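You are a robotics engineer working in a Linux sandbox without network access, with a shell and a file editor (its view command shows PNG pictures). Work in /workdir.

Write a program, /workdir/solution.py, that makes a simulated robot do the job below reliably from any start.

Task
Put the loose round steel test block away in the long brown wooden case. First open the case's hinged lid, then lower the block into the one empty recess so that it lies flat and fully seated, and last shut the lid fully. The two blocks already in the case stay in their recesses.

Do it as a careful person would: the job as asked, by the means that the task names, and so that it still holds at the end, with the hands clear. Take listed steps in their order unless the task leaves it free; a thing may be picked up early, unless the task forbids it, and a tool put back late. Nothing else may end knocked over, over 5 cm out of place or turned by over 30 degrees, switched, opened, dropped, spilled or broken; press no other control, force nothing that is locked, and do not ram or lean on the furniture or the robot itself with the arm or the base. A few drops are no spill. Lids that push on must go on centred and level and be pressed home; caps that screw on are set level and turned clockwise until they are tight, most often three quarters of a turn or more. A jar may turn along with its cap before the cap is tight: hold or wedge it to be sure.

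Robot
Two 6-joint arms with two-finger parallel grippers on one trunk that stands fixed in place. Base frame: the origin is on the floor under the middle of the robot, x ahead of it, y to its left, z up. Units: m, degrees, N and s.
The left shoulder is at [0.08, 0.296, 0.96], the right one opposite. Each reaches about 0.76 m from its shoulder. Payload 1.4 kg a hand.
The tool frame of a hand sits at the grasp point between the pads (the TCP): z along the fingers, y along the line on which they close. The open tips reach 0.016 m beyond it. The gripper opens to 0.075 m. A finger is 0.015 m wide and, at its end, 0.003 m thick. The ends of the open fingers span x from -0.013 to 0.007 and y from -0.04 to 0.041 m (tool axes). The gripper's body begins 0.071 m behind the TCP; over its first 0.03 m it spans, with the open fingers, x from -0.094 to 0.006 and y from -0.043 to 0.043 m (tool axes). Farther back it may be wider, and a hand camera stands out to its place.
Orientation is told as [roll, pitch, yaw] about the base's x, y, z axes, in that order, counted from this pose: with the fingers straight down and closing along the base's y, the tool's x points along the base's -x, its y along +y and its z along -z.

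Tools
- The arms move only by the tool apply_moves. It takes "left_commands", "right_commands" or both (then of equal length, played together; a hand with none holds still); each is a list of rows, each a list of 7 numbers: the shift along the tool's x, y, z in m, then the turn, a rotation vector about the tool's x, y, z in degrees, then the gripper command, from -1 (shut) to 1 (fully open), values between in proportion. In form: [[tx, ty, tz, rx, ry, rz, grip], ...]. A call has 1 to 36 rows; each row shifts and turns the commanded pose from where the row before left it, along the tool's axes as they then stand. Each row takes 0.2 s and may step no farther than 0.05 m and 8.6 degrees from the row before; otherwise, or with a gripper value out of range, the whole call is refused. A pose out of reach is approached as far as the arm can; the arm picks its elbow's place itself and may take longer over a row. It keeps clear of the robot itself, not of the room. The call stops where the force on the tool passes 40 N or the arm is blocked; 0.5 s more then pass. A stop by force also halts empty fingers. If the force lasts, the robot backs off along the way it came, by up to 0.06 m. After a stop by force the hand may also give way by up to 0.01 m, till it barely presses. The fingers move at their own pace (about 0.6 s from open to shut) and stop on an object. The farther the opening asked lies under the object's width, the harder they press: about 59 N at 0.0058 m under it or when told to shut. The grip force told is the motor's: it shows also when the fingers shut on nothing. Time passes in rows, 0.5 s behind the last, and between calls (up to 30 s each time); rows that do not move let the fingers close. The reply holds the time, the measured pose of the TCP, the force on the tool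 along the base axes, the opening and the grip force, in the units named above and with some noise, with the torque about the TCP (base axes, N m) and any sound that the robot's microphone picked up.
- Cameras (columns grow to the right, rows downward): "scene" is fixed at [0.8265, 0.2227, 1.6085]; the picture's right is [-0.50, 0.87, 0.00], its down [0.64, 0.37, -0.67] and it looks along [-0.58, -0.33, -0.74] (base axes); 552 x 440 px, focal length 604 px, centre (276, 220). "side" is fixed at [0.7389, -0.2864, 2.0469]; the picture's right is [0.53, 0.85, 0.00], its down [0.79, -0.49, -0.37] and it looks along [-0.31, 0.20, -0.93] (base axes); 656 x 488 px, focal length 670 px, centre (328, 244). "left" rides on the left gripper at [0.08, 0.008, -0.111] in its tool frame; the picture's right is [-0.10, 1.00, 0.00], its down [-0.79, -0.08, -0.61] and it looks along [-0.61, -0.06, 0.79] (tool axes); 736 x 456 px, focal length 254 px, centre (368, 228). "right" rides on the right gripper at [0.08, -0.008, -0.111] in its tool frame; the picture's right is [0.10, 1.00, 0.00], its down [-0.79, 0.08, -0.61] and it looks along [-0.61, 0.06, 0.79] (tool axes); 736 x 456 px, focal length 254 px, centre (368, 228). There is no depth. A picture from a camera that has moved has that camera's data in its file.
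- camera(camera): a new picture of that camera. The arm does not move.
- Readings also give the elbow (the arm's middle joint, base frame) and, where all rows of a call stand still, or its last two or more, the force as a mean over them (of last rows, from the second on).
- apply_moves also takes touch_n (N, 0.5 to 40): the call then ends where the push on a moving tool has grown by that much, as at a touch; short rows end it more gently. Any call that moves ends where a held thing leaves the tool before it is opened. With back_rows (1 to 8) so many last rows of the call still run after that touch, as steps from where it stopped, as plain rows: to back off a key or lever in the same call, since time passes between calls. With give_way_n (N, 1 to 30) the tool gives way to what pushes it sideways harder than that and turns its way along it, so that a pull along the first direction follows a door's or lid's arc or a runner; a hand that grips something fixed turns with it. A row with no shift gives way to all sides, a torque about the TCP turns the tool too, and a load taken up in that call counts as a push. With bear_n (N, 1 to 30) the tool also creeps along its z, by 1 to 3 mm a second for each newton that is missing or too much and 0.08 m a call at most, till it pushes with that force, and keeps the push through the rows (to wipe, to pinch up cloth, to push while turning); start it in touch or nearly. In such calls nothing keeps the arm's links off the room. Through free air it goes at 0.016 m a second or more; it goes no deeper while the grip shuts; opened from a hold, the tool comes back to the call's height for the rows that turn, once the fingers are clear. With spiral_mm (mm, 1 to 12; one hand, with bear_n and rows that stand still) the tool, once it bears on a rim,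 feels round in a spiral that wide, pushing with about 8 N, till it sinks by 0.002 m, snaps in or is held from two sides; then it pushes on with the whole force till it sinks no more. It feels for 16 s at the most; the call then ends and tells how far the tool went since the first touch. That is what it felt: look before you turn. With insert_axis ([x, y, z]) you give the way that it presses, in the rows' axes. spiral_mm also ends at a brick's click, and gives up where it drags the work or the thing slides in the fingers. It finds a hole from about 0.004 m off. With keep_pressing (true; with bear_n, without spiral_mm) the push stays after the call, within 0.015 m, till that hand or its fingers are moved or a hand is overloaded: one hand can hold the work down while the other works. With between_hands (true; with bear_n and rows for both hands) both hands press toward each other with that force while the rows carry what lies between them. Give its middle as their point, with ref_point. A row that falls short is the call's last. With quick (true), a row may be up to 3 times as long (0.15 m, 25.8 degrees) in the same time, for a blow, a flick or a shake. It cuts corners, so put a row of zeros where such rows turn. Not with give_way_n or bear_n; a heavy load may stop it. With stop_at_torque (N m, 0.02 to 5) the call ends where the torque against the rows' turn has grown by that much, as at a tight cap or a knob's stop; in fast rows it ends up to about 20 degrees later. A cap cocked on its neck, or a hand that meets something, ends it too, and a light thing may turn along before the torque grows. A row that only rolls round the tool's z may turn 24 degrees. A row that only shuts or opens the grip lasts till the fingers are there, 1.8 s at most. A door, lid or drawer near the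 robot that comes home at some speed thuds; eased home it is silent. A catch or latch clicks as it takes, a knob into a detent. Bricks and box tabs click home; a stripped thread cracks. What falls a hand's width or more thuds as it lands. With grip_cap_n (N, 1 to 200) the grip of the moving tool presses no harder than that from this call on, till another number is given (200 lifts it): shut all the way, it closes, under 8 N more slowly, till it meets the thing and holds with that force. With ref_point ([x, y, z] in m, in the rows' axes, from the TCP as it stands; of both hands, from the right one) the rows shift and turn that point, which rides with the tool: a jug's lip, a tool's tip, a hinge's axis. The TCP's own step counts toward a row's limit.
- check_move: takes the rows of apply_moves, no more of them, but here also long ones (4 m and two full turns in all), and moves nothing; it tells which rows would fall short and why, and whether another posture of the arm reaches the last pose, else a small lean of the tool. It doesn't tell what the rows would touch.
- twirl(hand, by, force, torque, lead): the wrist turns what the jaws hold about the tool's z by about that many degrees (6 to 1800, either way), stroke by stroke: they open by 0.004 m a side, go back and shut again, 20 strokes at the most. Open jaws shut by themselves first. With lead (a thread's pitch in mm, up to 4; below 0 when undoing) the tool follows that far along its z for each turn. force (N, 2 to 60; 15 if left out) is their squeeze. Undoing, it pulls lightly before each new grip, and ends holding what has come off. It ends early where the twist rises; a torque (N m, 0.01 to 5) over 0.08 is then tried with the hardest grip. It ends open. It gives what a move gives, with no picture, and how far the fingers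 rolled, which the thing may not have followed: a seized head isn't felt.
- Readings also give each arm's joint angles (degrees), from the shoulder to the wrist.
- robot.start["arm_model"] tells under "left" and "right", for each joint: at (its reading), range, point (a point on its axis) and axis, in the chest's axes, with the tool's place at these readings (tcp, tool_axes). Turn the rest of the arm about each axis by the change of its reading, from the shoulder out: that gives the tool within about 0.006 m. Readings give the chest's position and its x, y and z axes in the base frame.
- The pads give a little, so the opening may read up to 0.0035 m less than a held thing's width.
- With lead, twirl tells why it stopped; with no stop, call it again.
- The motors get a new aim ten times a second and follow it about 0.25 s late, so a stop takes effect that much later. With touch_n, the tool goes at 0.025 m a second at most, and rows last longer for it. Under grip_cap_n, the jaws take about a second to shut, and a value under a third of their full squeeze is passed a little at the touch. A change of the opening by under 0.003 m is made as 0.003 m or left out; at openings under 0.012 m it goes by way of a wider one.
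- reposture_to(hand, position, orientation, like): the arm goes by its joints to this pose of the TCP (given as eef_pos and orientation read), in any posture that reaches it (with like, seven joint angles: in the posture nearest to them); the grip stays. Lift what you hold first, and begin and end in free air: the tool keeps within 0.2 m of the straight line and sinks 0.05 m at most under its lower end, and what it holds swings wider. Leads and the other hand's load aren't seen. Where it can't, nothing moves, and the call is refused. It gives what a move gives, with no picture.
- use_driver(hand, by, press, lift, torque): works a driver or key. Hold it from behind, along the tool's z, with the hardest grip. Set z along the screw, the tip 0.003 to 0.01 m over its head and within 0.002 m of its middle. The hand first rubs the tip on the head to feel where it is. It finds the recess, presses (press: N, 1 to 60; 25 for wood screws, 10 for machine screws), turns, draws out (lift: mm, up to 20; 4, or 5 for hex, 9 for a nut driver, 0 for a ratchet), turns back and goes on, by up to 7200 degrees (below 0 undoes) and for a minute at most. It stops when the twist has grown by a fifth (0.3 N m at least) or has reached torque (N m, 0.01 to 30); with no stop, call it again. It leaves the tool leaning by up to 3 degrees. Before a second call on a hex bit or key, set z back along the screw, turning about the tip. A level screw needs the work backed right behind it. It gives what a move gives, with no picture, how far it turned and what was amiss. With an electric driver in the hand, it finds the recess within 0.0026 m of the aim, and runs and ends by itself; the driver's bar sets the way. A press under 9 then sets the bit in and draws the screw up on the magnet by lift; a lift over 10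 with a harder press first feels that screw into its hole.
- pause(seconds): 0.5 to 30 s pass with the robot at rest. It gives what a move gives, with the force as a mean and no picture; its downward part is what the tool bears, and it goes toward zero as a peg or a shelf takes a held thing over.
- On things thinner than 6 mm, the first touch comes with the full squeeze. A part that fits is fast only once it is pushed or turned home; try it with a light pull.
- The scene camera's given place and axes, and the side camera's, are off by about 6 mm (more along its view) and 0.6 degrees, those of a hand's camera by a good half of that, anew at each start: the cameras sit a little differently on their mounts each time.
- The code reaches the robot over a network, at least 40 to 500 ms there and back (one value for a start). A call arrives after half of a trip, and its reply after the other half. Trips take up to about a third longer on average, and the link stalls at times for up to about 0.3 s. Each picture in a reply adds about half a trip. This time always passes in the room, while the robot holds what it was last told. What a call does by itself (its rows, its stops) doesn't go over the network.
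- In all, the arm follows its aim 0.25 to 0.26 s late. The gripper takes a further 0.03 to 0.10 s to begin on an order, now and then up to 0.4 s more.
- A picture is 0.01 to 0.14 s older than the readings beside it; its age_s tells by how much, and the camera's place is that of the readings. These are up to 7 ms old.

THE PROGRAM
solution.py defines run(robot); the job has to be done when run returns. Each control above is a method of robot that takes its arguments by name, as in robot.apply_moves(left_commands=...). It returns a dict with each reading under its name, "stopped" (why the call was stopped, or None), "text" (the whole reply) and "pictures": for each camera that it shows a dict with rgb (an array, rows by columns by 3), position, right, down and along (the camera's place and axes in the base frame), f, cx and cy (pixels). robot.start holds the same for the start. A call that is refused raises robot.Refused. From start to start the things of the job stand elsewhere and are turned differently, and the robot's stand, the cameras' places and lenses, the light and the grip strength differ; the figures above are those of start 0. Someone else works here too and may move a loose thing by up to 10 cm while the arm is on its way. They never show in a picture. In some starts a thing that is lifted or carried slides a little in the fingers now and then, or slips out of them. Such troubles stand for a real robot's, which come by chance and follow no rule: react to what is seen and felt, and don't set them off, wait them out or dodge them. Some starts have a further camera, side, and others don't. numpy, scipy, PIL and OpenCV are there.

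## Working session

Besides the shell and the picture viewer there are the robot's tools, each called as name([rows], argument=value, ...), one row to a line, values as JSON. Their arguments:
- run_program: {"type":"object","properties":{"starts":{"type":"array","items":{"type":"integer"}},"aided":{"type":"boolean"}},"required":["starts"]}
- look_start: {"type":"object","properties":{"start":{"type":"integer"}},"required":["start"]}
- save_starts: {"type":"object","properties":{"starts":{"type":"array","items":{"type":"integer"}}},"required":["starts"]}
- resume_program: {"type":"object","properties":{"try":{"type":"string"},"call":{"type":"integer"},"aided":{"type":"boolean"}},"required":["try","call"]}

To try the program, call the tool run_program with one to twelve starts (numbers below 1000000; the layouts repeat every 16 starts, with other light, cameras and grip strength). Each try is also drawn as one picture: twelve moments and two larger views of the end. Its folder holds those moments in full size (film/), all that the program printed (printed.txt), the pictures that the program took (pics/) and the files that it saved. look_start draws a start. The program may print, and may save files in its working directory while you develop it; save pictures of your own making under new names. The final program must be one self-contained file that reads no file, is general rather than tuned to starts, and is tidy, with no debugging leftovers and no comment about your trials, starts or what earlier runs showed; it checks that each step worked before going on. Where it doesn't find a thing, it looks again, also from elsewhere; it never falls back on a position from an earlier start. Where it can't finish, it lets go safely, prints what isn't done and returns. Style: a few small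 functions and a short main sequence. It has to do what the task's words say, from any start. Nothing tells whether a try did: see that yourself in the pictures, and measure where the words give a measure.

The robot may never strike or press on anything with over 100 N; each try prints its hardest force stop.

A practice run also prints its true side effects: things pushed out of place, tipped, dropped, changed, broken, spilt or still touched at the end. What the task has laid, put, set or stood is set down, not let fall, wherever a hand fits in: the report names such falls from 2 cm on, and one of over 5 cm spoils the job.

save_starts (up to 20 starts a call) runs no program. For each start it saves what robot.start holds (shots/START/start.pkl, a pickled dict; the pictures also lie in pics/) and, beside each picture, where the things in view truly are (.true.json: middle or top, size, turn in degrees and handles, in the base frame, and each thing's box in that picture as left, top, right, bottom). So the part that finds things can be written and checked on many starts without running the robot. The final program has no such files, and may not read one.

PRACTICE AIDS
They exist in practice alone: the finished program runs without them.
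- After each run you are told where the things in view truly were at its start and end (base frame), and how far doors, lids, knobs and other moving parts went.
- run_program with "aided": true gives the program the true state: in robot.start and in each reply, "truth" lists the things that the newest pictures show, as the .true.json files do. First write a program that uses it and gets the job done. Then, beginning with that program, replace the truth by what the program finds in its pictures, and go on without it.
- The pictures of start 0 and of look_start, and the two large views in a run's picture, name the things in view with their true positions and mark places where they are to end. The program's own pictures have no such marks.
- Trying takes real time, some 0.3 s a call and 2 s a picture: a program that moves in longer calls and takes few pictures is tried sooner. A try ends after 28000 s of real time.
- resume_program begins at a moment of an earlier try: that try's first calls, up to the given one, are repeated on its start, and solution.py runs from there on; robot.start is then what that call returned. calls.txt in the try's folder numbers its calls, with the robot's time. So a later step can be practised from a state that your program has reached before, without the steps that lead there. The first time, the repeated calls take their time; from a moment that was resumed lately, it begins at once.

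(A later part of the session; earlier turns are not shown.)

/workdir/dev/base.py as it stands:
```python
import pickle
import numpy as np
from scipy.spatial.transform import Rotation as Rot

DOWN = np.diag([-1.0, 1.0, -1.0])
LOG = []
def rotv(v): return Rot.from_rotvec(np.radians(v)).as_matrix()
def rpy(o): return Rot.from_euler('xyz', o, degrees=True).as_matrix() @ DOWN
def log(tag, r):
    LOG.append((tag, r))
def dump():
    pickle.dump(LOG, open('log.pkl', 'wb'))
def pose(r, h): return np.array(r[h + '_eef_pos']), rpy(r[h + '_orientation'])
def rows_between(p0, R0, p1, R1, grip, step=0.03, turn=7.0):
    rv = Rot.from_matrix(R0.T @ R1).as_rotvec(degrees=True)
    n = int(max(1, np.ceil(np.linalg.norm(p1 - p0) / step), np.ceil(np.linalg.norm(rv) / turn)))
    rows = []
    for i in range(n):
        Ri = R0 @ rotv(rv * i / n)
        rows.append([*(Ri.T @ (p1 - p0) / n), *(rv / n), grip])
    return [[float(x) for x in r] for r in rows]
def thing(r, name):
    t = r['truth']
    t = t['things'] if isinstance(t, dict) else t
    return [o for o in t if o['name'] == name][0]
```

run_program(starts=[1], aided=true)

```text
start 1: the program ran to its end; ended at 35 s after 34 calls; force stops 0; side effects: none; picture: runs/002_start1/film.png
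truly, at the start (base frame, m): block case lid middle [0.569, -0.037, 0.828], turned to -0.0 degrees (shut 0.0, open 105.0); middle range test block middle [0.352, 0.025, 0.806], turned 111.0 degrees; block case top [0.569, -0.037, 0.807], turned -79.0 degrees; load lever middle [0.466, 0.261, 0.942], turned to -0.0 degrees (shut 0.0, open 60.0); handwheel middle [0.425, 0.4, 1.009], turned to -0.0 degrees (shut -1350.0, open 1560.0); anvil middle [0.428, 0.4, 1.129], slid to -0.0 (shut -0.03, open 0.035); test block case middle [0.569, -0.037, 0.808], turned -79.0 degrees; magnifying glass middle [0.63, -0.27, 0.809], turned 5.0 degrees
truly, at the end (base frame, m): block case lid middle [0.569, -0.037, 0.828], turned to -0.0 degrees (shut 0.0, open 105.0); middle range test block middle [0.352, 0.025, 0.806], turned 111.0 degrees; block case top [0.569, -0.037, 0.807], turned -79.0 degrees; load lever middle [0.466, 0.261, 0.942], turned to -0.0 degrees (shut 0.0, open 60.0); handwheel middle [0.425, 0.4, 1.009], turned to -0.0 degrees (shut -1350.0, open 1560.0); anvil middle [0.428, 0.4, 1.129], slid to -0.0 (shut -0.03, open 0.035); test block case middle [0.569, -0.037, 0.808], turned -79.0 degrees; magnifying glass middle [0.63, -0.27, 0.809], turned 5.0 degrees
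truly, parts that move: block case lid turns from 0 (shut) to 105 (open) degrees: -0 at the start, -0 to -0 on the way, -0 at the end; load lever turns from 0 (shut) to 60 (open) degrees: -0 at the start, -0 to -0 on the way, -0 at the end; handwheel turns from -1350 (shut) to 1560 (open) degrees: -0 at the start, -0 to -0 on the way, -0 at the end; anvil slides from -30 (shut) to 35 (open) mm: -0 at the start, -0 to -0 on the way, -0 at the end
1.7   34.3] [ 0.3  0.3 -7.7] [6.7, 3.1, 2.2] []
c 7.5 None err [-151.9  -81.    38. ] [ 0.8 -0.4 -7.7] [3.0, 1.1, 1.4] []
d 8.7 None err [-152.4  -80.9   37. ] [ 0.6 -0.3 -7.6] [2.1, 1.2, 2.4] []
e 9.9 None err [-152.5  -81.    37. ] [ 0.6 -0.3 -7.4] [2.1, -0.4, 1.1] []
f[1, 0, 0] 10.9 None err [-154.5  -81.3   36.9] [ 0.6 -0.2 -7.4] [-2.2, -1.5, -0.3] []
f[1, 0, 0] 11.9 None err [-155.1  -81.6   37.4] [ 0.8 -0.4 -7.4] [-4.6, -2.7, -1.2] []
f[1, 0, 0] 12.9 None err [-154.9  -81.6   37.9] [ 0.9 -0.6 -7.3] [-3.6, -0.3, 0.1] []
f[1, 0, 0] 13.9 None err [-154.4  -81.6   37.2] [ 0.8 -0.6 -7.2] [-4.9, -1.2, -1.8] []
f[-1, 0, 0] 14.9 None err [-152.6  -81.    37.3] [ 0.9 -0.6 -7.2] [-0.2, 0.3, -0.2] []
f[-1, 0, 0] 16.0 None err [-150.8  -80.7   37.3] [ 0.9 -0.6 -7.1] [1.1, -0.1, 0.5] []
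f[-1, 0, 0] 17.0 None err [-152.5  -81.5   34.9] [ 0.5 -0.  -7. ] [2.8, 1.9, 2.0] []
f[-1, 0, 0] 18.0 None err [-152.6  -82.2   33.1] [ 0.3  0.3 -7. ] [4.8, 0.8, 0.7] []
f[0, 1, 0] 19.0 None err [-153.3  -82.8   32.9] [ 0.3  0.3 -6.9] [2.2, 1.1, -0.1] []
f[0, 1, 0] 20.0 None err [-154.1  -83.5   33.1] [ 0.3  0.3 -6.9] [-0.3, -0.6, -1.4] []
f[0, 1, 0] 21.0 None err [-154.2  -84.    33.4] [ 0.4  0.3 -6.9] [-1.4, -1.5, -1.2] []
f[0, 1, 0] 22.1 None err [-151.8  -82.9   35.9] [ 0.7 -0.3 -7. ] [2.0, 2.3, 0.2] []
f[0, -1, 0] 23.1 None err [-151.9  -81.    35.9] [ 0.6 -0.3 -7. ] [-0.1, -0.4, 0.8] []
f[0, -1, 0] 24.1 None err [-151.3  -80.2   35.6] [ 0.6 -0.3 -7.1] [2.2, 1.0, 0.6] []
f[0, -1, 0] 25.1 None err [-153.2  -79.9   34.4] [ 0.5  0.1 -7.2] [4.4, 2.6, 1.0] []
f[0, -1, 0] 26.1 None err [-153.4  -79.8   33.1] [ 0.3  0.2 -7.2] [2.1, 0.6, 1.7] []
f[0, 0, 1] 27.1 None err [-153.6  -80.    31.4] [ 0.3  0.3 -7.2] [2.6, 2.2, 0.0] []
f[0, 0, 1] 28.1 None err [-154.8  -81.    30.4] [ 0.1  0.5 -7.3] [-1.8, -0.4, -1.9] []
f[0, 0, 1] 29.2 None err [-154.9  -81.    29.4] [ 0.1  0.6 -7.3] [0.7, 0.1, -2.1] []
f[0, 0, 1] 30.2 None err [-154.8  -81.2   29.4] [ 0.1  0.6 -7.3] [-1.1, 0.0, -2.9] []
f[0, 0, -1] 31.3 None err [-154.4  -81.    31.2] [ 0.1  0.5 -7.3] [0.8, 1.3, -0.9] []
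f[0, 0, -1] 32.3 None err [-154.2  -80.5   33.3] [ 0.2  0.4 -7.3] [5.6, 1.9, -0.6] []
f[0, 0, -1] 33.3 None err [-153.3  -80.3   34.2] [ 0.4  0.2 -7.3] [3.1, 2.0, 0.6] []
f[0, 0, -1] 34.3 None err [-153.7  -80.2   34.6] [ 0.4  0.2 -7.3] [3.4, 2.2, 0.1] []
right hand would fall short: row 1 (row 1: joint 4 at its end (1 is at the shoulder); short by 0.309 m and 0.0 degrees; no clear posture reaches the last pose from here)
```

```bash
cd /workdir; ls -R runs/002_start1 | head -40; head -30 runs/002_start1/printed.txt; head -8 runs/002_start1/calls.txt | cut -c1-600
```

```text
runs/002_start1:
calls.txt
film
film.png
log.pkl
pics
printed.txt
solution.py

runs/002_start1/film:
00_0s.png
01_6s.png
02_6s.png
03_12s.png
04_17s.png
05_17s.png
06_22s.png
07_22s.png
08_27s.png
09_32s.png
10_32s.png
11_35s.png

runs/002_start1/pics:
000_left.json
000_left.png
000_right.json
000_right.png
000_scene.json
000_scene.png
000_side.json
000_side.png
005_right.json
005_right.png
<class 'list'>
a 1.5 None err [-152.7  -82.3   37.9] [ 0.9 -0.7 -7.8] [-3.1, -2.4, -2.5] []
time: 1.5
left_eef_pos: [0.2984, 0.2437, 1.0301]
left_orientation: [-0.4, 0.1, 0.0]
left_ft_force: [-0.3, 0.3, 0.5]
left_wrist_torque: [-0.01, 0.0, -0.01]
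left_grip_width: 0.0749
left_grasp_force: 0.0
left_joint angles: [11.0, 4.4, 0.0, 88.6, 87.0, 89.5, 11.0]
left_elbow: [0.099, 0.2919, 1.2231]
right_eef_pos: [0.3623, -0.1298, 1.0099]
right_orientation: [0.8, -0.8, 3.2]
right_ft_force: [-3.1, -2.4, -2.5]
right_wrist_torque: [0.0, 0.01, -0.04]
right_grip_width: 0.0749
right_grasp_force: 0.0
right_joint angles: [26.3, 26.0, 0.0, 65.5, 87.4, 89.6, 23.1]
right_elbow: [0.1821, -0.24, 1.1971]
right hand out of reach, approached as far as the arm can: row 4 (row 4: joint 4 at its end (1 is at the shoulder); short by 0.031 m and 1.0 degrees)
right joints allow a turn about the tool's z of: [90.0, -150.0]
chest position: [-0.0, 0.0, 0.9599]
chest axes: [[1.0, 0.0, 0.0], [0.0, 1.0, 0.0], [0.0, 0.0, 1.0]]
still 2.5 None err [-152.7  -82.3   37.9] [ 0.9 -0.7 -7.8] [-4.7, -1.2, -2.1] []
still 3.6 None err [-152.6  -82.3   37.9] [ 0.9 -0.7 -7.8] [-4.5, -2.6, -1.9] []
still 4.7 None err [-152.6  -82.3   37.9] [ 0.9 -0.7 -7.8] [-3.8, -2.5, -1.9] []
dict_keys(['stopped', 'text', 'taken', 'truth', 'pictures'])
b 6.3 None err [-152.8  -81.7   34.3] [ 0.3  0.3 -7.7] [6.7, 3.1, 2.2] []
c 7.5 None err [-151.9  -81.    38. ] [ 0.8 -0.4 -7.7] [3.0, 1.1, 1.4] []
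d 8.7 None err [-152.4  -80.9   37. ] [ 0.6 -0.3 -7.6] [2.1, 1.2, 2.4] []
1 1.5 s apply_moves
2 2.5 s apply_moves
3 3.6 s apply_moves
4 4.7 s apply_moves
5 4.9 s camera
6 6.3 s apply_moves
7 7.5 s apply_moves
8 8.7 s apply_moves
```

```bash
cd /workdir/dev && cat > kin.py <<'EOF'
import numpy as np
from scipy.spatial.transform import Rotation as Rot
USED = [0, 1, 3, 4, 5, 6]
class Kin:
    def __init__(self, start, hand):
        m = start['arm_model'][hand]
        A = np.array(start['chest axes']).T
        o = np.array(start['chest position'])
        self.at = np.array(m['at'])[USED]
        self.lo, self.hi = np.array(m['range'])[USED].T
        self.point = np.array(m['point'])[USED] @ A.T + o
        ax = np.array(m['axis'])[USED] @ A.T
        self.axis = ax / np.linalg.norm(ax, axis=1)[:, None]
        self.tcp = A @ m['tcp'] + o
        self.R = Rot.from_matrix(A @ np.array(m['tool_axes']).T).as_matrix()
    def fk(self, q):
        Rs = Rot.from_rotvec(self.axis * np.radians(q - self.at)[:, None]).as_matrix()
        R, t = np.eye(3), np.zeros(3)
        pts, axs = [], []
        for Ri, c, a in zip(Rs, self.point, self.axis):
            pts.append(R @ c + t); axs.append(R @ a)
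            t = t + R @ (c - Ri @ c); R = R @ Ri
        return R @ self.tcp + t, R @ self.R, np.array(pts), np.array(axs)
    def ik(self, p, R, q):
        q = np.array(q, float)
        for _ in range(40):
            p0, R0, pts, axs = self.fk(q)
            e = np.r_[p - p0, 0.2 * Rot.from_matrix(R @ R0.T).as_rotvec()]
            if np.linalg.norm(e) < 1e-5: return q
            J = np.vstack([np.cross(axs, p0 - pts).T, 0.2 * axs.T])
            dq = np.linalg.solve(J.T @ J + 1e-5 * np.eye(6), J.T @ e)
            q += np.degrees(dq) * min(1, 0.4 / np.abs(dq).max())
        return None
    def margin(self, q):
        return -99 if q is None else np.minimum(q - self.lo, self.hi - q).min()
EOF
python3 -c "
import pickle
from kin import *
from base import *
L=pickle.load(open('../runs/002_start1/log.pkl','rb'))
s=L[0][1]; k=Kin(s,'right')
for tag,r in L[:9]:
    if 'right_eef_pos' in r:
        q=np.array(r['right_joint angles'])[USED]; p,R,_,_=k.fk(q); p1,R1=pose(r,'right')
        print(tag,np.round((p-p1)*1000,1),np.round(Rot.from_matrix(R@R1.T).as_rotvec(degrees=True),2))
print('J4 for vertical tool; rows z; cols r from J1 axis')
rs=np.arange(0.2,0.76,0.05); print('    ',np.round(rs,2))
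for z in [0.82,0.86,0.9,0.93,0.96,1.0,1.03]:
    out=[]
    for r_ in rs:
        q=k.ik(np.array([0.06+r_,-0.3,z]),DOWN,k.at)
        out.append('   -   ' if q is None else '%3d/%3d'%(q[3],q[2]))
    print(z,' '.join(out))
print(L[5][1])
" | cut -c1-900
```

```text
start [ 0.   0.2 -0. ] [-0.   -0.01 -0.01]
a [ 0.1 -0.3 -0. ] [ 0.01 -0.06 -0.01]
still [ 0.1 -0.3 -0. ] [ 0.01 -0.06 -0.01]
still [-0.  -0.3 -0. ] [ 0.01 -0.06 -0.01]
still [ 0.  -0.2 -0.6] [-0.03  0.03 -0.01]
b [ 0.2  0.6 -0.2] [ 0.04 -0.06 -0.01]
c [-0.1  0.1 -0. ] [-0.05  0.    0.09]
d [ 0.3 -0.   0.1] [ 0.06 -0.09 -0.01]
J4 for vertical tool; rows z; cols r from J1 axis
     [0.2  0.25 0.3  0.35 0.4  0.45 0.5  0.55 0.6  0.65 0.7  0.75]
0.82  36/137  38/124  43/111  48/ 96  56/ 78  67/ 54    -       -       -       -       -       -   
0.86  46/132  48/120  51/107  56/ 92  63/ 73  75/ 47    -       -       -       -       -       -   
0.9  56/126  57/114  59/101  64/ 86  71/ 67  86/ 35    -       -       -       -       -       -   
0.93  64/120  64/109  66/ 96  70/ 81  78/ 60    -       -       -       -       -       -       -   
0.96  71/114  71/103  73/ 90  77/ 74  86/ 52    -       -       -       -       -       -       -   
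1.0  80/105  80/ 94  82/ 81  87/ 63  99/ 33    -       -       -       -       -       -       -   
1.03  87/ 98  87/ 87  89/ 73  95/ 53    -       -       -       -       -       -       -       -   
{'stopped': None, 'text': 'taken', 'taken': '', 'truth': [{'name': 'block case lid', 'centre': [0.569, -0.037, 0.828], 'handles': [[0.515, -0.047, 0.822]], 'moves': 'turns', 'axis': [-0.18, 0.98, 0.0], 'pivot': [0.618, -0.028, 0.816], 'now': -0.0, 'shut_open': [0.0, 105.0]}, {'name': 'middle range test block', 'centre': [0.352, 0.025, 0.806], 'size': [0.064, 0.064, 0.012], 'yaw': 111.0, 'tilt': 0, 'foot_top_z': [0.8, 0.812]}, {'name': 'block case', 'top': [0.569, -0.037, 0.807], 'size': [0.236, 0.082], 'yaw': -79.0}, {'name': 'load lever', 'centre': [0.466, 0.261, 0.942], 'handles': [[0.427, 0.255, 1.009]], 'moves': 'turns', 'axis': [0.0, 1.0, 0.0], 'pivot': [0.49, 0.285, 0.9], 'now': -0.0, 'shut_open': [0.0, 60.0]}, {'name': 'handwheel', 'centre': [0.425, 0.4, 1.009], 'handles': [[0.339, 0.4, 1.05]], 'moves': 'turns', 'axis': [0.0, 0.0, -1.0], 'pivot': [0.428, 0.4, 1.0], 'now': -0.0, 's
        [ 64,  88,  85],
        [ 64,  89,  85],
        ...,
        [192, 229, 226],
        [193, 229, 226],
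        [192, 229, 225]],

       [[ 73,  96,  93],
        [ 63,  88,  84],
        [ 63,  89,  85],
        ...,
        [191, 228, 224],
        [191, 228, 224],
        [191, 229, 225]],

       [[110, 133, 130],
        [ 72,  97,  93],
        [ 61,  88,  84],
        ...,
        [190, 227, 224],
        [190, 228, 224],
        [192, 229, 226]],

       ...,

       [[152, 143, 108],
        [153, 143, 108],
        [153, 143, 108],
        ...,
        [207, 232, 222],
        [207, 232, 222],
        [207, 232, 223]],

       [[151, 142, 107],
        [153, 142, 108],
        [152, 142, 107],
        ...,
        [207, 232, 223],
        [208, 232, 223],
        [208, 233, 223]],

       [[151, 142, 108],
        [151, 141, 107],
        [151, 141, 106],
        ...,
        [209, 234, 224],
        [209, 234, 224],
        [208, 233, 224]]], shape=(456, 736, 3), dtype=uint8)}}}
```

View /workdir/runs/002_start1/film.png

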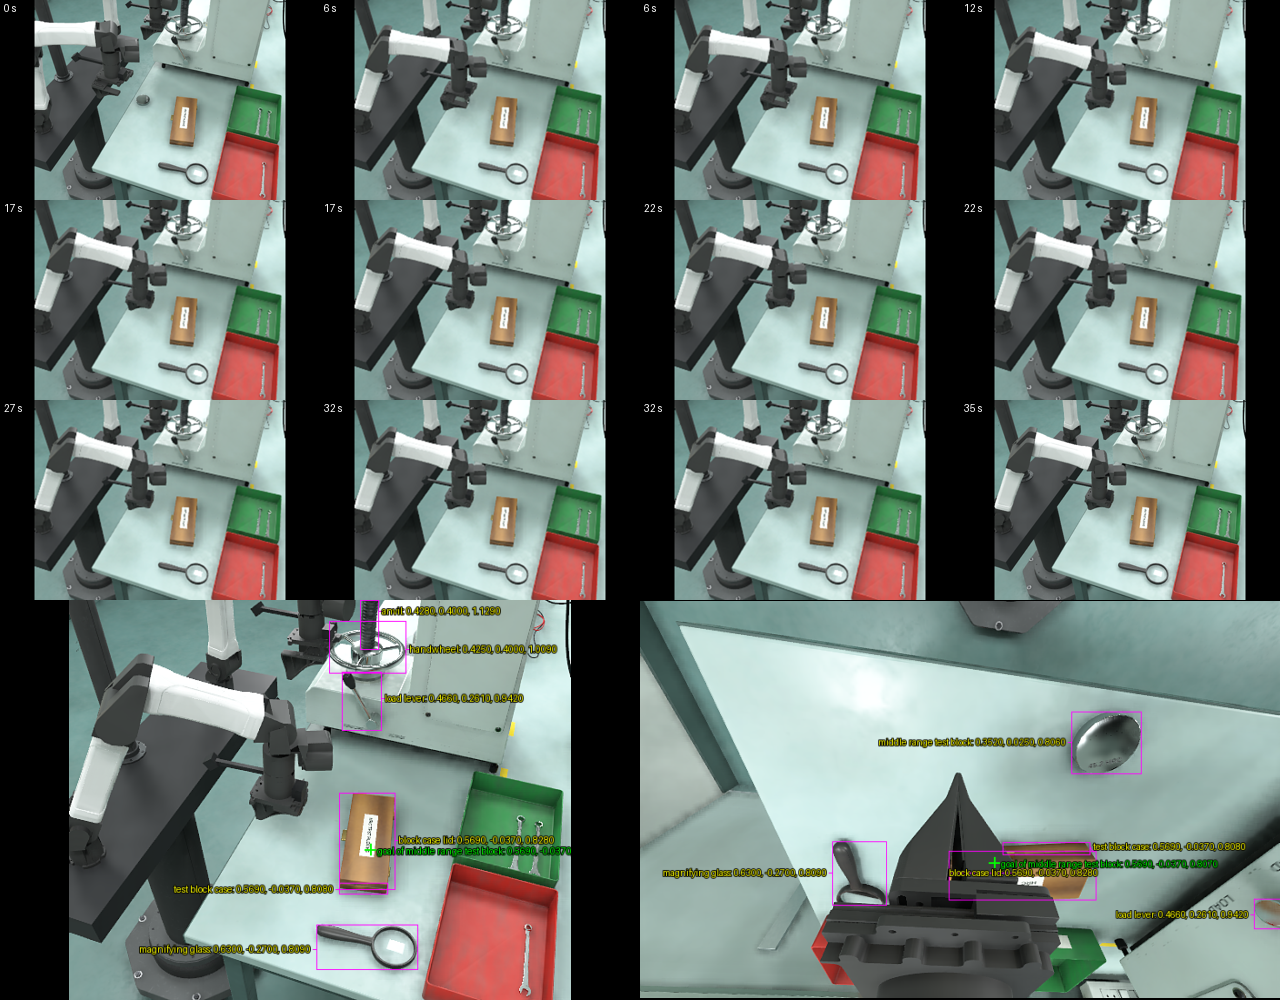

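```bash
cd /workdir/dev && cat > lay.py <<'EOF'
import pickle, json, glob, numpy as np
def load(s):
    d = pickle.load(open(f'/workdir/shots/{s}/start.pkl', 'rb'))
    T = {}
    for f in glob.glob(f'/workdir/shots/{s}/pics/*.true.json'):
        for o in json.load(open(f))['things']: T[o['name']] = o
    return d, T
EOF
cat > reach.py <<'EOF'
from kin import *
from base import *
from lay import load
def tool(th, al): return rotv([0,0,th]) @ rotv([0,-al,0]) @ DOWN
def ok(k,p,th,al,hand):
    q0=k.at.copy(); h=np.degrees(np.arctan2(p[1]-k.point[0][1],p[0]-k.point[0][0])); sg=k.axis[0][2]
    q0=np.array([h*sg,50,80,40,90,0.]); q0[5]=((th-h+180)%360-180)*k.axis[5][2]
    q=k.ik(p,tool(th,al),q0)
    if q is None: return False
    return k.margin(q)>4 and q[2]>30
def rng(k,p,th,hand):
    a=[al for al in range(-40,75,5) if ok(k,p,th,al,hand)]
    return '%3d..%2d'%(a[0],a[-1]) if a else '   --  '
for s in range(16):
    d,T=load(s); c=T['test block case']; C=np.array([*c['centre'][:2],0.8]); yaw=c['yaw']
    v=rotv([0,0,yaw])[:,1]; B=np.array(T['middle range test block']['centre'])
    for hand in ('right','left'):
        k=Kin(d,hand); o=k.point[0]
        hd=lambda p: np.degrees(np.arctan2(p[1]-o[1],p[0]-o[0]))
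        p0=C-0.055*v+[0,0,0.035]; p1=C+0.08*v+[0,0,0.125]; p2=C+[0,0,0.06]
        rel=(yaw+90-hd(C)+180)%360-180
        print(s,hand[0],'r=%.2f rel=%4d'%(np.linalg.norm((C-o)[:2]),rel),'| tab0',rng(k,p0,yaw+90,hand),'tab105',rng(k,p1,yaw+90,hand),'| flip',rng(k,p0,yaw-90,hand),rng(k,p1,yaw-90,hand),'| recess radial',rng(k,p2,hd(C),hand),'+v',rng(k,p2,yaw+90,hand),'| block',rng(k,B+[0,0,0.01],hd(B),hand))
EOF
python3 reach.py
```

```text
0 r r=0.38 rel=  69 | tab0 -40..65 tab105  -5..70 | flip -40..30 -40..-5 | recess radial -10..70 +v -35..70 | block   5..70
0 l r=0.63 rel= 137 | tab0    --   tab105    --   | flip  60..70  40..70 | recess radial  40..70 +v    --   | block -10..70
1 r r=0.57 rel= -16 | tab0  15..70 tab105  50..70 | flip    --      --   | recess radial  25..70 +v  30..70 | block  -5..70
1 l r=0.61 rel=  44 | tab0  30..70 tab105  65..70 | flip    --      --   | recess radial  35..70 +v  45..70 | block -15..70
2 r r=0.46 rel=-161 | tab0    --   tab105    --   | flip  10..70  -5..70 | recess radial   0..70 +v    --   | block  50..70
2 l r=0.61 rel= -94 | tab0    --   tab105    --   | flip    --      --   | recess radial  35..70 +v    --   | block  20..70
3 r r=0.52 rel= -46 | tab0   0..70 tab105  40..70 | flip    --      --   | recess radial  15..70 +v  15..70 | block -15..70
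3 l r=0.53 rel=  23 | tab0   5..70 tab105  40..70 | flip    --      --   | recess radial  20..70 +v  20..70 | block  -5..70
4 r r=0.70 rel= -22 | tab0  50..70 tab105    --   | flip    --      --   | recess radial  60..70 +v  65..70 | block   5..70
4 l r=0.54 rel=  33 | tab0   5..70 tab105  45..70 | flip    --      --   | recess radial  20..70 +v  20..70 | block -20..70
5 r r=0.65 rel= -81 | tab0    --   tab105    --   | flip    --      --   | recess radial  45..70 +v    --   | block   0..70
5 l r=0.64 rel= -26 | tab0  30..70 tab105  70..70 | flip    --      --   | recess radial  40..70 +v  45..70 | block  10..70
6 r r=0.59 rel=  35 | tab0  20..70 tab105  55..70 | flip    --      --   | recess radial  30..70 +v  35..70 | block  -5..70
6 l r=0.65 rel=  93 | tab0    --   tab105    --   | flip    --      --   | recess radial  45..70 +v    --   | block  -5..70
7 r r=0.38 rel=  69 | tab0 -40..65 tab105  -5..70 | flip -40..30 -40..-5 | recess radial -15..70 +v -35..70 | block  -5..70
7 l r=0.61 rel= 139 | tab0    --   tab105    --   | flip  55..70  35..70 | recess radial  35..70 +v    --   | block   0..70
8 r r=0.58 rel=  21 | tab0  15..70 tab105  50..70 | flip    --      --   | recess radial  30..70 +v  30..70 | block   0..70
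8 l r=0.62 rel=  81 | tab0    --   tab105    --   | flip    --      --   | recess radial  40..70 +v    --   | block -10..70
9 r r=0.48 rel=  71 | tab0 -25..70 tab105  25..70 | flip -40..35 -40..-10 | recess radial   5..70 +v  -5..70 | block   0..70
9 l r=0.64 rel= 134 | tab0    --   tab105    --   | flip  70..70  50..70 | recess radial  45..70 +v    --   | block   0..70
10 r r=0.53 rel=  93 | tab0    --   tab105    --   | flip    --      --   | recess radial  15..70 +v    --   | block  15..70
10 l r=0.64 rel= 154 | tab0    --   tab105    --   | flip  60..70  35..70 | recess radial  45..70 +v    --   | block   0..70
11 r r=0.59 rel= -59 | tab0  40..70 tab105  65..70 | flip -40..-20    --   | recess radial  30..70 +v  50..70 | block  10..70
11 l r=0.57 rel=   2 | tab0  15..70 tab105  50..70 | flip    --      --   | recess radial  25..70 +v  25..70 | block -20..70
12 r r=0.57 rel=   1 | tab0  10..70 tab105  50..70 | flip    --      --   | recess radial  25..70 +v  25..70 | block -10..70
12 l r=0.58 rel=  64 | tab0  50..70 tab105  70..70 | flip -40..-30    --   | recess radial  30..70 +v  55..70 | block  -5..70
13 r r=0.51 rel=  58 | tab0  -5..70 tab105  40..70 | flip -40.. 5    --   | recess radial  15..70 +v  15..70 | block  10..70
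13 l r=0.60 rel= 123 | tab0    --   tab105 -40..-35 | flip  60..70  50..70 | recess radial  35..70 +v    --   | block  -5..70
14 r r=0.51 rel=-122 | tab0    --   tab105 -40.. 0 | flip  25..70  10..70 | recess radial  15..70 +v -40..-20 | block  30..70
14 l r=0.57 rel= -55 | tab0  20..70 tab105  55..70 | flip -40..-10    --   | recess radial  25..70 +v  35..70 | block -10..70
15 r r=0.61 rel=  20 | tab0  25..70 tab105  60..70 | flip    --      --   | recess radial  35..70 +v  40..70 | block -20..65
15 l r=0.58 rel=  80 | tab0    --   tab105    --   | flip    --      --   | recess radial  30..70 +v    --   | block  20..70
```

```bash
cd /workdir/dev && cat > arm.py <<'EOF'
def tool(th, al, roll=0): return rotv([0,0,th]) @ rotv([0,-al,0]) @ DOWN @ rotv([0,0,roll])
class Arm:
    def __init__(self, robot, hand):
        self.robot, self.hand = robot, hand
        self.kin = Kin(robot.start, hand)
        self.r = robot.start
        self.p, self.R = pose(self.r, hand)
        self.grip = 1.0
    def q(self): return np.array(self.r[self.hand + '_joint angles'])[USED]
    def solve(self, p, R):
        k = self.kin
        h = np.degrees(np.arctan2(p[1]-k.point[0][1], p[0]-k.point[0][0]))
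        best = None
        for j6 in (0, 90, -90):
            q = k.ik(p, R, [h*k.axis[0][2], 50, 80, 40, 90, j6])
            if q is not None:
                q[5] = (q[5]+180) % 360 - 180
                if k.margin(q) > 0: return q
        raise RuntimeError('no ik %s %s' % (p, q))
    def run(self, poses, tag='', step=0.03, turn=7.0, **k):
        rows = []; p, R = self.p, self.R
        for p1, R1 in poses:
            rows += rows_between(p, R, p1, R1, self.grip, step, turn); p, R = p1, R1
        for i in range(0, len(rows), 36):
            self.r = self.robot.apply_moves(**{self.hand + '_commands': rows[i:i+36]}, **k)
            extra = [l for l in self.r['text'].split('\n') if not l.startswith(('time', 'left_', 'right_', 'chest')) and 'joints allow' not in l]
            if extra or self.r['stopped']: print('   !!', self.r['stopped'], extra)
        self.p, self.R = p, R
        pm, Rm = pose(self.r, self.hand)
        print(tag, self.r['time'], 'err', np.round((pm - p) * 1000, 1), np.round(Rot.from_matrix(Rm @ R.T).as_rotvec(degrees=True), 1), self.r[self.hand + '_ft_force'], self.r[self.hand + '_grip_width'], self.r[self.hand + '_grasp_force'])
        log(tag, self.r)
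        return self.r
    def line(self, p, R=None, tag='', **k): return self.run([(np.array(p, float), self.R if R is None else R)], tag, **k)
    def joint(self, p, R, tag=''):
        q0 = self.kin.ik(self.p, self.R, self.q()); q1 = self.solve(np.array(p, float), R)
        n = int(np.abs(q1 - q0).max() / 5) + 1
        return self.run([self.kin.fk(q0 + (q1 - q0) * i / n)[:2] for i in range(1, n + 1)], tag, step=0.045, turn=8.4)
    def set_grip(self, g, **k):
        self.grip = g
        return self.run([(self.p, self.R)], 'grip', **k)
    def snap(self, *cams):
        for c in cams or (self.hand,):
            r = self.robot.camera(camera=c); r['reading'] = self.r; log('cam_' + c, r)
        return r
EOF
cat > e2.py <<'EOF'
def run(robot):
    r = robot.start; log('start', r)
    c = thing(r, 'test block case')
    C = np.array([*c['centre'][:2], 0.8]); yaw = c['yaw']
    Rc = rotv([0, 0, yaw]); u, v = Rc[:, 0], Rc[:, 1]
    a = Arm(robot, 'right')
    try:
        tab = C - 0.055 * v + [0, 0, 0.022]
        a.joint(tab + [0, 0, 0.16], tool(yaw + 90, 0), 'h1'); a.snap()
        a.line(tab + [0, 0, 0.09], tag='h2'); a.snap()
        a.set_grip(0.3)
        a.line(tab + [0, 0, 0.05], tag='h3'); a.snap('right', 'scene', 'side')
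        a.line(tab + [0, 0, 0.08] - 0.02 * v, tool(yaw + 90, 25), tag='h4'); a.snap()
        a.line(tab + [0, 0, 0.06] - 0.04 * v, tool(yaw + 90, 45), tag='h5'); a.snap('right', 'scene', 'side')
        a.line(tab + [0, 0, 0.09], tool(yaw + 90, 0), tag='h2'); a.snap()
    finally:
        dump()
EOF
cat base.py kin.py arm.py e2.py > ../solution.py
```

```text
(no output)
```

run_program(starts=[7], aided=true)

```text
start 7: the program ran to its end; ended at 12 s after 17 calls; force stops 0; side effects: none; picture: runs/003_start7/film.png
truly, at the start (base frame, m): block case lid middle [0.422, -0.196, 0.828], turned to -0.0 degrees (shut 0.0, open 105.0); middle range test block middle [0.409, -0.025, 0.806], turned -176.0 degrees; block case top [0.422, -0.196, 0.807], turned -4.0 degrees; handwheel middle [0.425, 0.35, 1.009], turned to -0.0 degrees (shut -1350.0, open 1560.0); anvil middle [0.428, 0.35, 1.129], slid to -0.0 (shut -0.03, open 0.035); test block case middle [0.422, -0.196, 0.808], turned -4.0 degrees; load lever middle [0.466, 0.211, 0.942], turned to -0.0 degrees (shut 0.0, open 60.0); waste beaker middle [0.485, 0.654, 0.831], turned -140.0 degrees; hardness tester power switch middle [0.328, 0.293, 1.371], turned to 10.0 degrees (shut -10.0, open 10.0); water beaker middle [0.491, 0.716, 0.831], turned -138.0 degrees; bottle cap middle [0.497, 0.77, 0.888], turned -98.0 degrees; chrome electrolyte bottle middle [0.497, 0.77, 0.847], turned -98.0 degrees
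truly, at the end (base frame, m): block case lid middle [0.422, -0.196, 0.828], turned to -0.0 degrees (shut 0.0, open 105.0); middle range test block middle [0.409, -0.025, 0.806], turned -176.0 degrees; block case top [0.422, -0.196, 0.807], turned -4.0 degrees; test block case middle [0.422, -0.196, 0.808], turned -4.0 degrees; handwheel middle [0.425, 0.35, 1.009], turned to -0.0 degrees (shut -1350.0, open 1560.0); anvil middle [0.428, 0.35, 1.129], slid to -0.0 (shut -0.03, open 0.035); magnifying glass middle [0.67, -0.357, 0.809], turned 5.0 degrees; load lever middle [0.466, 0.211, 0.942], turned to -0.0 degrees (shut 0.0, open 60.0); waste beaker middle [0.485, 0.654, 0.831], turned -140.0 degrees; hardness tester power switch middle [0.328, 0.293, 1.371], turned to 10.0 degrees (shut -10.0, open 10.0); water beaker middle [0.491, 0.716, 0.831], turned -138.0 degrees; bottle cap middle [0.497, 0.77, 0.888], turned -98.0 degrees; chrome electrolyte bottle middle [0.497, 0.77, 0.847], turned -98.0 degrees
truly, parts that move: block case lid turns from 0 (shut) to 105 (open) degrees: -0 at the start, -0 to -0 on the way, -0 at the end; handwheel turns from -1350 (shut) to 1560 (open) degrees: -0 at the start, -0 to -0 on the way, -0 at the end; anvil slides from -30 (shut) to 35 (open) mm: -0 at the start, -0 to -0 on the way, -0 at the end; load lever turns from 0 (shut) to 60 (open) degrees: -0 at the start, -0 to -0 on the way, -0 at the end; hardness tester power switch turns from -10 (shut) to 10 (open) degrees: 10 at the start, 10 to 10 on the way, 10 at the end
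h1 3.2 err [-2.1 -2.5  1. ] [ 0.2 -0.  -0.7] [-4.8, -1.3, -2.3] 0.0749 0.1
h2 4.5 err [ 1.9 -0.9  4.4] [ 0.3 -0.7 -0.6] [1.7, 0.2, 2.4] 0.0749 0.1
grip 5.6 err [ 1.1 -1.   2.9] [ 0.3 -0.5 -0.5] [1.0, -0.3, 3.2] 0.0489 0.1
h3 6.5 err [ 1.9 -0.5  3.2] [ 0.3 -0.8 -0.5] [0.0, -0.9, 2.2] 0.0489 0.0
h4 8.2 err [-0.5 -1.2 -5.1] [-0.5  0.8 -0.4] [3.1, 0.3, -0.9] 0.0489 0.0
h5 9.5 err [ 2.5 -0.7  2.1] [-0.8 -0.9 -0. ] [-3.7, 2.4, 0.5] 0.0489 0.1
h2 11.8 err [-0.5 -0.2  0.1] [ 0.3 -0.5  0.3] [-2.7, -0.5, -0.2] 0.0489 0.1
```

```bash
cd /workdir/dev && cat > show.py <<'EOF'
import pickle, sys, cv2, numpy as np
from base import *
def project(pic, P):
    d = np.asarray(P, float) - pic['position']
    z = d @ pic['along']
    return np.stack([pic['cx'] + pic['f'] * (d @ pic['right']) / z, pic['cy'] + pic['f'] * (d @ pic['down']) / z], -1)
def pics(run):
    L = pickle.load(open(f'/workdir/runs/{run}/log.pkl', 'rb'))
    return [(t[4:], r['pictures'][t[4:]], r) for t, r in L if t.startswith('cam_')]
def montage(ims, cols, name, scale=1):
    ims = [cv2.resize(i, None, fx=scale, fy=scale, interpolation=cv2.INTER_CUBIC if scale>1 else cv2.INTER_AREA) if scale != 1 else i for i in ims]
    H = max(i.shape[0] for i in ims); W = max(i.shape[1] for i in ims)
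    M = np.zeros((H * ((len(ims) + cols - 1) // cols), W * cols, 3), np.uint8)
    for n, i in enumerate(ims): M[n // cols * H:][:i.shape[0], n % cols * W:][:, :i.shape[1]] = i
    cv2.imwrite('/workdir/my/' + name, M[..., ::-1])
EOF
python3 -c "
from show import *
ims=[]
for cam,p,r in pics('003_start7'):
    if cam!='right': continue
    c=thing(r,'test block case'); Rc=rotv([0,0,c['yaw']]); C=np.array([*c['centre'][:2],0.8])
    im=p['rgb'].copy()
    P=np.array([[-.125,-.048,.028],[.125,-.048,.028],[.125,.048,.028],[-.125,.048,.028]])@Rc.T+C
    cv2.polylines(im,[np.int32(project(p,P))],True,(0,255,255),1)
    P=np.array([[-.015,-.048,.024],[.015,-.048,.024],[.015,-.062,.024],[-.015,-.062,.024]])@Rc.T+C
    cv2.polylines(im,[np.int32(project(p,P))],True,(255,0,255),1)
    ims.append(im)
montage(ims,2,'a.png')
"
```

```text
(no output)
```

View /workdir/my/a.png

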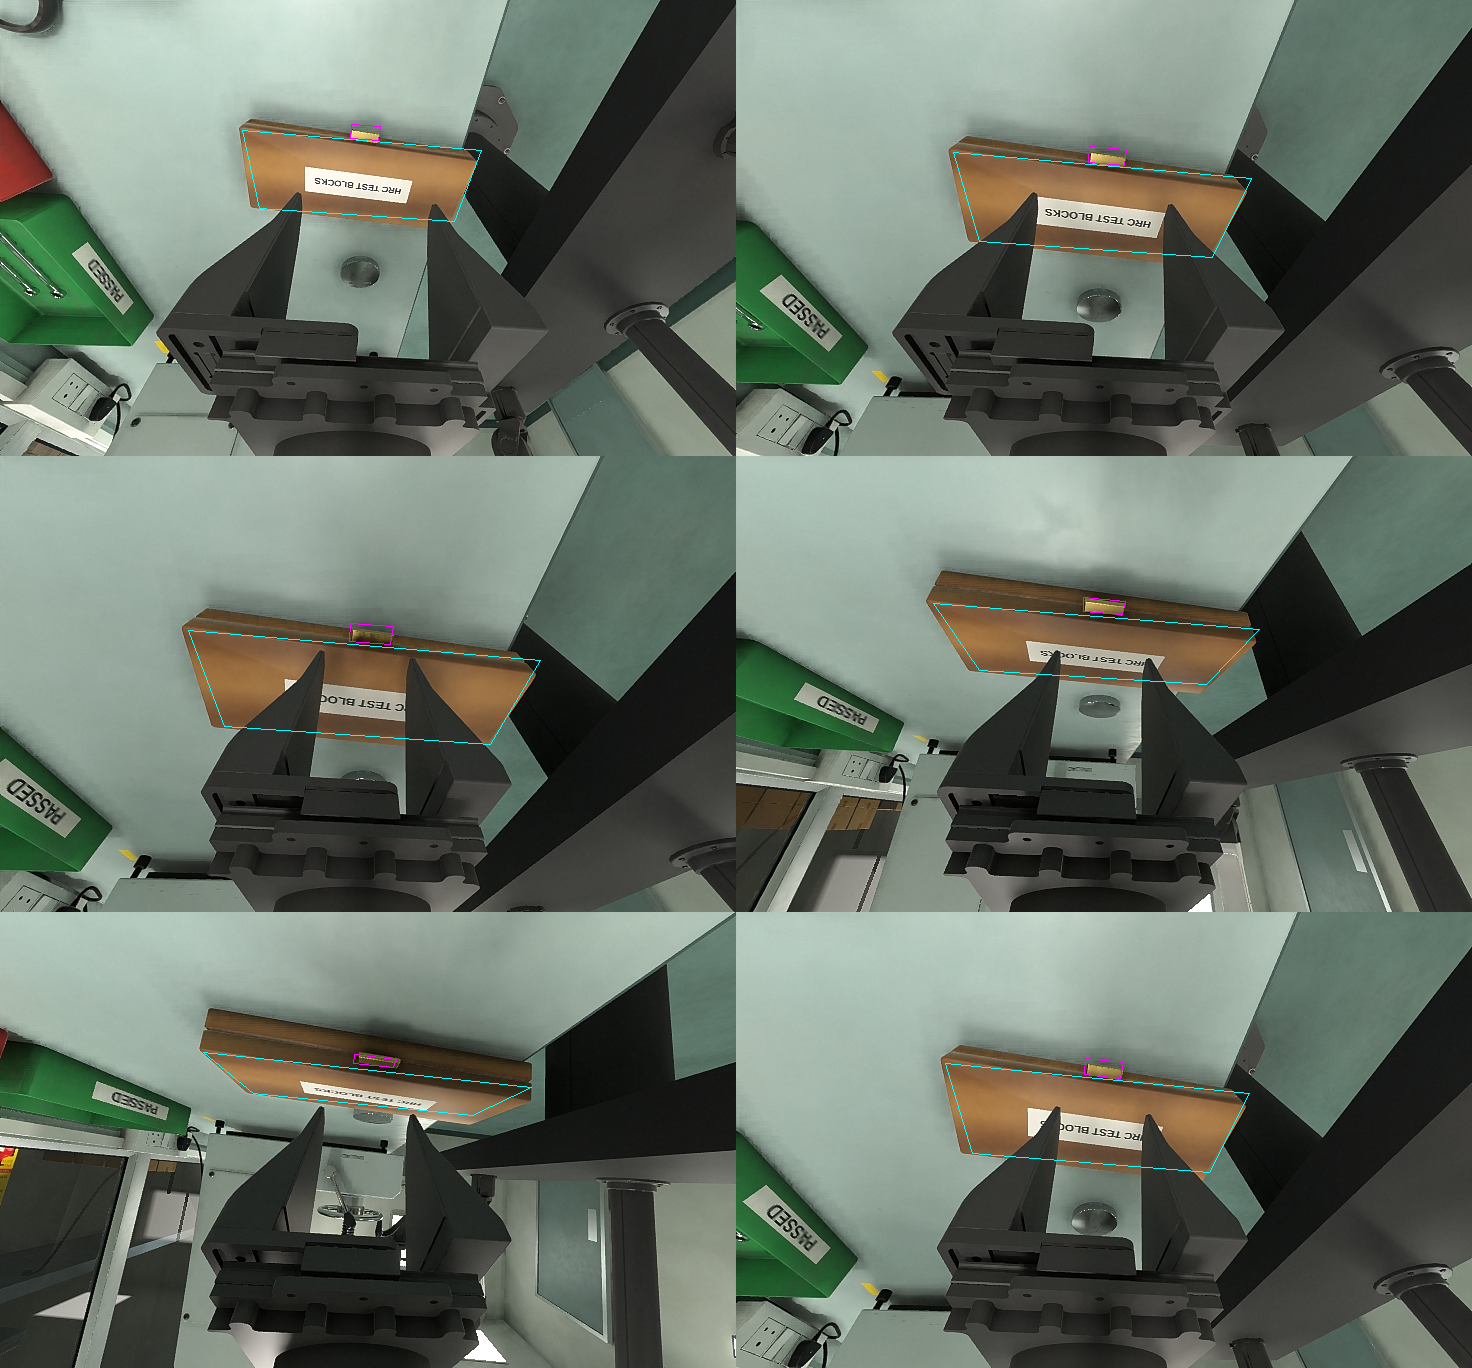

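```bash
cd /workdir/dev && cat > e3.py <<'EOF'
def run(robot):
    r = robot.start; log('start', r)
    c = thing(r, 'test block case')
    C = np.array([*c['centre'][:2], 0.8]); yaw = c['yaw']
    Rc = rotv([0, 0, yaw]); u, v = Rc[:, 0], Rc[:, 1]
    a = Arm(robot, 'right')
    hinge = C + 0.049 * v + [0, 0, 0.016]
    def arc(phi, r=0.105, h=0.006):
        f = np.radians(phi)
        return hinge + (-r * np.cos(f) + h * np.sin(f)) * v + (r * np.sin(f) + h * np.cos(f)) * np.array([0, 0, 1])
    try:
        R = tool(yaw + 90, 15)
        tip = -0.011 * R[:, 2]
        a.grip = 0.3
        a.joint(arc(0) + tip + [0, 0, 0.06], R, 'h1')
        a.line(arc(0) + tip + [0, 0, -0.003], tag='h2', step=0.01); a.snap()
        a.set_grip(-1, grip_cap_n=10); a.snap()
        for f0, f1 in [(0, 10), (10, 30), (30, 60), (60, 85), (85, 100)]:
            a.run([(arc(f) + tip, R) for f in np.arange(f0 + 2.5, f1 + 1, 2.5)], 'arc%d' % f1)
            r = a.snap(); print(thing(r, 'block case lid')['now'], thing(r, 'test block case'))
        a.set_grip(0.4)
        a.line(a.p + [0, 0, 0.03] - 0.02 * v, tag='up'); r = a.snap(); print(thing(r, 'block case lid')['now'])
        a.grip = 1
        a.line(C + [0, 0, 0.16], tool(yaw + 90, 0), tag='look'); a.snap()
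        a.line(C + [0, 0, 0.12] - 0.03 * v, tool(yaw + 90, 20), tag='look'); a.snap()
        a.line(C + [0, 0, 0.15], tool(yaw + 45, 0), tag='look')
        a.line(C + [0, 0, 0.15], tool(yaw, 0), tag='look'); a.snap()
        a.line(C + [0, 0, 0.06], tool(yaw, 0), tag='look'); a.snap('right', 'scene', 'side')
        a.line(C + [0, 0, 0.06], tool(yaw, 35), tag='look'); a.snap('right', 'scene', 'side')
        a.line(C + [-0.1, -0.15, 0.15], tool(yaw, 10), tag='look'); r = a.snap('scene', 'side')
        for o in r['truth']: print(o)
    finally:
        dump()
EOF
cat base.py kin.py arm.py e3.py > ../solution.py
```

```text
(no output)
```

run_program(starts=[7], aided=true)

```text
start 7: the program ran to its end; ended at 36 s after 36 calls; force stops 0; side effects: none; picture: runs/004_start7/film.png
truly, at the start (base frame, m): block case lid middle [0.422, -0.196, 0.828], turned to -0.0 degrees (shut 0.0, open 105.0); middle range test block middle [0.409, -0.025, 0.806], turned -176.0 degrees; block case top [0.422, -0.196, 0.807], turned -4.0 degrees; handwheel middle [0.425, 0.35, 1.009], turned to -0.0 degrees (shut -1350.0, open 1560.0); anvil middle [0.428, 0.35, 1.129], slid to -0.0 (shut -0.03, open 0.035); test block case middle [0.422, -0.196, 0.808], turned -4.0 degrees; load lever middle [0.466, 0.211, 0.942], turned to -0.0 degrees (shut 0.0, open 60.0); waste beaker middle [0.485, 0.654, 0.831], turned -140.0 degrees; hardness tester power switch middle [0.328, 0.293, 1.371], turned to 10.0 degrees (shut -10.0, open 10.0); water beaker middle [0.491, 0.716, 0.831], turned -138.0 degrees; bottle cap middle [0.497, 0.77, 0.888], turned -98.0 degrees; chrome electrolyte bottle middle [0.497, 0.77, 0.847], turned -98.0 degrees
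truly, at the end (base frame, m): block case lid middle [0.422, -0.196, 0.828], turned to -0.0 degrees (shut 0.0, open 105.0); middle range test block middle [0.409, -0.025, 0.806], turned -176.0 degrees; block case top [0.422, -0.196, 0.807], turned -4.0 degrees; handwheel middle [0.425, 0.35, 1.009], turned to -0.0 degrees (shut -1350.0, open 1560.0); test block case middle [0.422, -0.196, 0.808], turned -4.0 degrees; anvil middle [0.428, 0.35, 1.129], slid to -0.0 (shut -0.03, open 0.035); load lever middle [0.466, 0.211, 0.942], turned to -0.0 degrees (shut 0.0, open 60.0); waste beaker middle [0.485, 0.654, 0.831], turned -140.0 degrees; hardness tester power switch middle [0.328, 0.293, 1.371], turned to 10.0 degrees (shut -10.0, open 10.0); magnifying glass middle [0.67, -0.357, 0.809], turned 5.0 degrees; water beaker middle [0.491, 0.716, 0.831], turned -138.0 degrees; bottle cap middle [0.497, 0.77, 0.888], turned -98.0 degrees; chrome electrolyte bottle middle [0.497, 0.77, 0.847], turned -98.0 degrees
truly, parts that move: block case lid turns from 0 (shut) to 105 (open) degrees: -0 at the start, -0 to -0 on the way, -0 at the end; handwheel turns from -1350 (shut) to 1560 (open) degrees: -0 at the start, -0 to -0 on the way, -0 at the end; anvil slides from -30 (shut) to 35 (open) mm: -0 at the start, -0 to -0 on the way, -0 at the end; load lever turns from 0 (shut) to 60 (open) degrees: -0 at the start, -0 to -0 on the way, -0 at the end; hardness tester power switch turns from -10 (shut) to 10 (open) degrees: 10 at the start, 10 to 10 on the way, 10 at the end
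[ 0.3 -0.7  0.7] [ 0.5 -0.1  0. ] [-4.9, -2.2, -2.2] 0.0749 0.1
look 29.7 err [ 0.9  1.8 -2. ] [0.  0.1 0.7] [1.5, 0.8, 0.2] 0.0749 0.1
look 31.0 err [2.6 2.7 5.4] [ 0.2 -0.8  0.6] [0.7, 0.0, 1.2] 0.0749 0.1
look 32.9 err [ 0.1  0.9 -3.4] [ 0.1  0.8 -0. ] [2.4, 0.1, -0.4] 0.0749 0.0
look 35.3 err [-2.1  0.1 -4.3] [-0.3  0.6 -0.2] [-2.9, 1.8, -3.5] 0.0749 0.1
{'name': 'block case lid', 'centre': [0.422, -0.196, 0.828], 'handles': [[0.418, -0.251, 0.822]], 'moves': 'turns', 'axis': [-1.0, 0.07, 0.0], 'pivot': [0.425, -0.147, 0.816], 'now': -0.0, 'shut_open': [0.0, 105.0]}
{'name': 'middle range test block', 'centre': [0.409, -0.025, 0.806], 'size': [0.064, 0.064, 0.012], 'yaw': -176.0, 'tilt': 0, 'foot_top_z': [0.8, 0.812]}
{'name': 'block case', 'top': [0.422, -0.196, 0.807], 'size': [0.236, 0.082], 'yaw': -4.0}
{'name': 'handwheel', 'centre': [0.425, 0.35, 1.009], 'handles': [[0.339, 0.35, 1.05]], 'moves': 'turns', 'axis': [0.0, 0.0, -1.0], 'pivot': [0.428, 0.35, 1.0], 'now': -0.0, 'shut_open': [-1350.0, 1560.0]}
{'name': 'test block case', 'centre': [0.422, -0.196, 0.808], 'size': [0.25, 0.096, 0.016], 'yaw': -4.0, 'tilt': 0, 'foot_top_z': [0.8, 0.816]}
{'name': 'anvil', 'centre': [0.428, 0.35, 1.129], 'moves': 'slides', 'axis': [0.0, 0.0, 1.0], 'now': -0.0, 'shut_open': [-0.03, 0.035]}
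{'name': 'load lever', 'centre': [0.466, 0.211, 0.942], 'handles': [[0.427, 0.205, 1.009]], 'moves': 'turns', 'axis': [0.0, 1.0, 0.0], 'pivot': [0.49, 0.235, 0.9], 'now': -0.0, 'shut_open': [0.0, 60.0]}
{'name': 'waste beaker', 'centre': [0.485, 0.654, 0.831], 'size': [0.054, 0.054, 0.062], 'yaw': -140.0, 'tilt': 0, 'foot_top_z': [0.8, 0.862]}
{'name': 'hardness tester power switch', 'centre': [0.328, 0.293, 1.371], 'handles': [[0.326, 0.293, 1.364]], 'moves': 'turns', 'axis': [0.0, -1.0, 0.0], 'pivot': [0.332, 0.293, 1.372], 'now': 10.0, 'shut_open': [-10.0, 10.0]}
{'name': 'magnifying glass', 'centre': [0.67, -0.357, 0.809], 'size': [0.19, 0.083, 0.018], 'yaw': 5.0, 'tilt': 0, 'foot_top_z': [0.8, 0.818], 'handles': [[0.622, -0.361, 0.809]]}
{'name': 'water beaker', 'centre': [0.491, 0.716, 0.831], 'size': [0.054, 0.054, 0.062], 'yaw': -138.0, 'tilt': 0, 'foot_top_z': [0.8, 0.862]}
{'name': 'bottle cap', 'centre': [0.497, 0.77, 0.888], 'size': [0.024, 0.024, 0.018], 'yaw': -98.0, 'tilt': 0, 'foot_top_z': [0.879, 0.897]}
{'name': 'chrome electrolyte bottle', 'centre': [0.497, 0.77, 0.847], 'size': [0.044, 0.044, 0.094], 'yaw': -98.0, 'tilt': 0, 'foot_top_z': [0.8, 0.894]}
```

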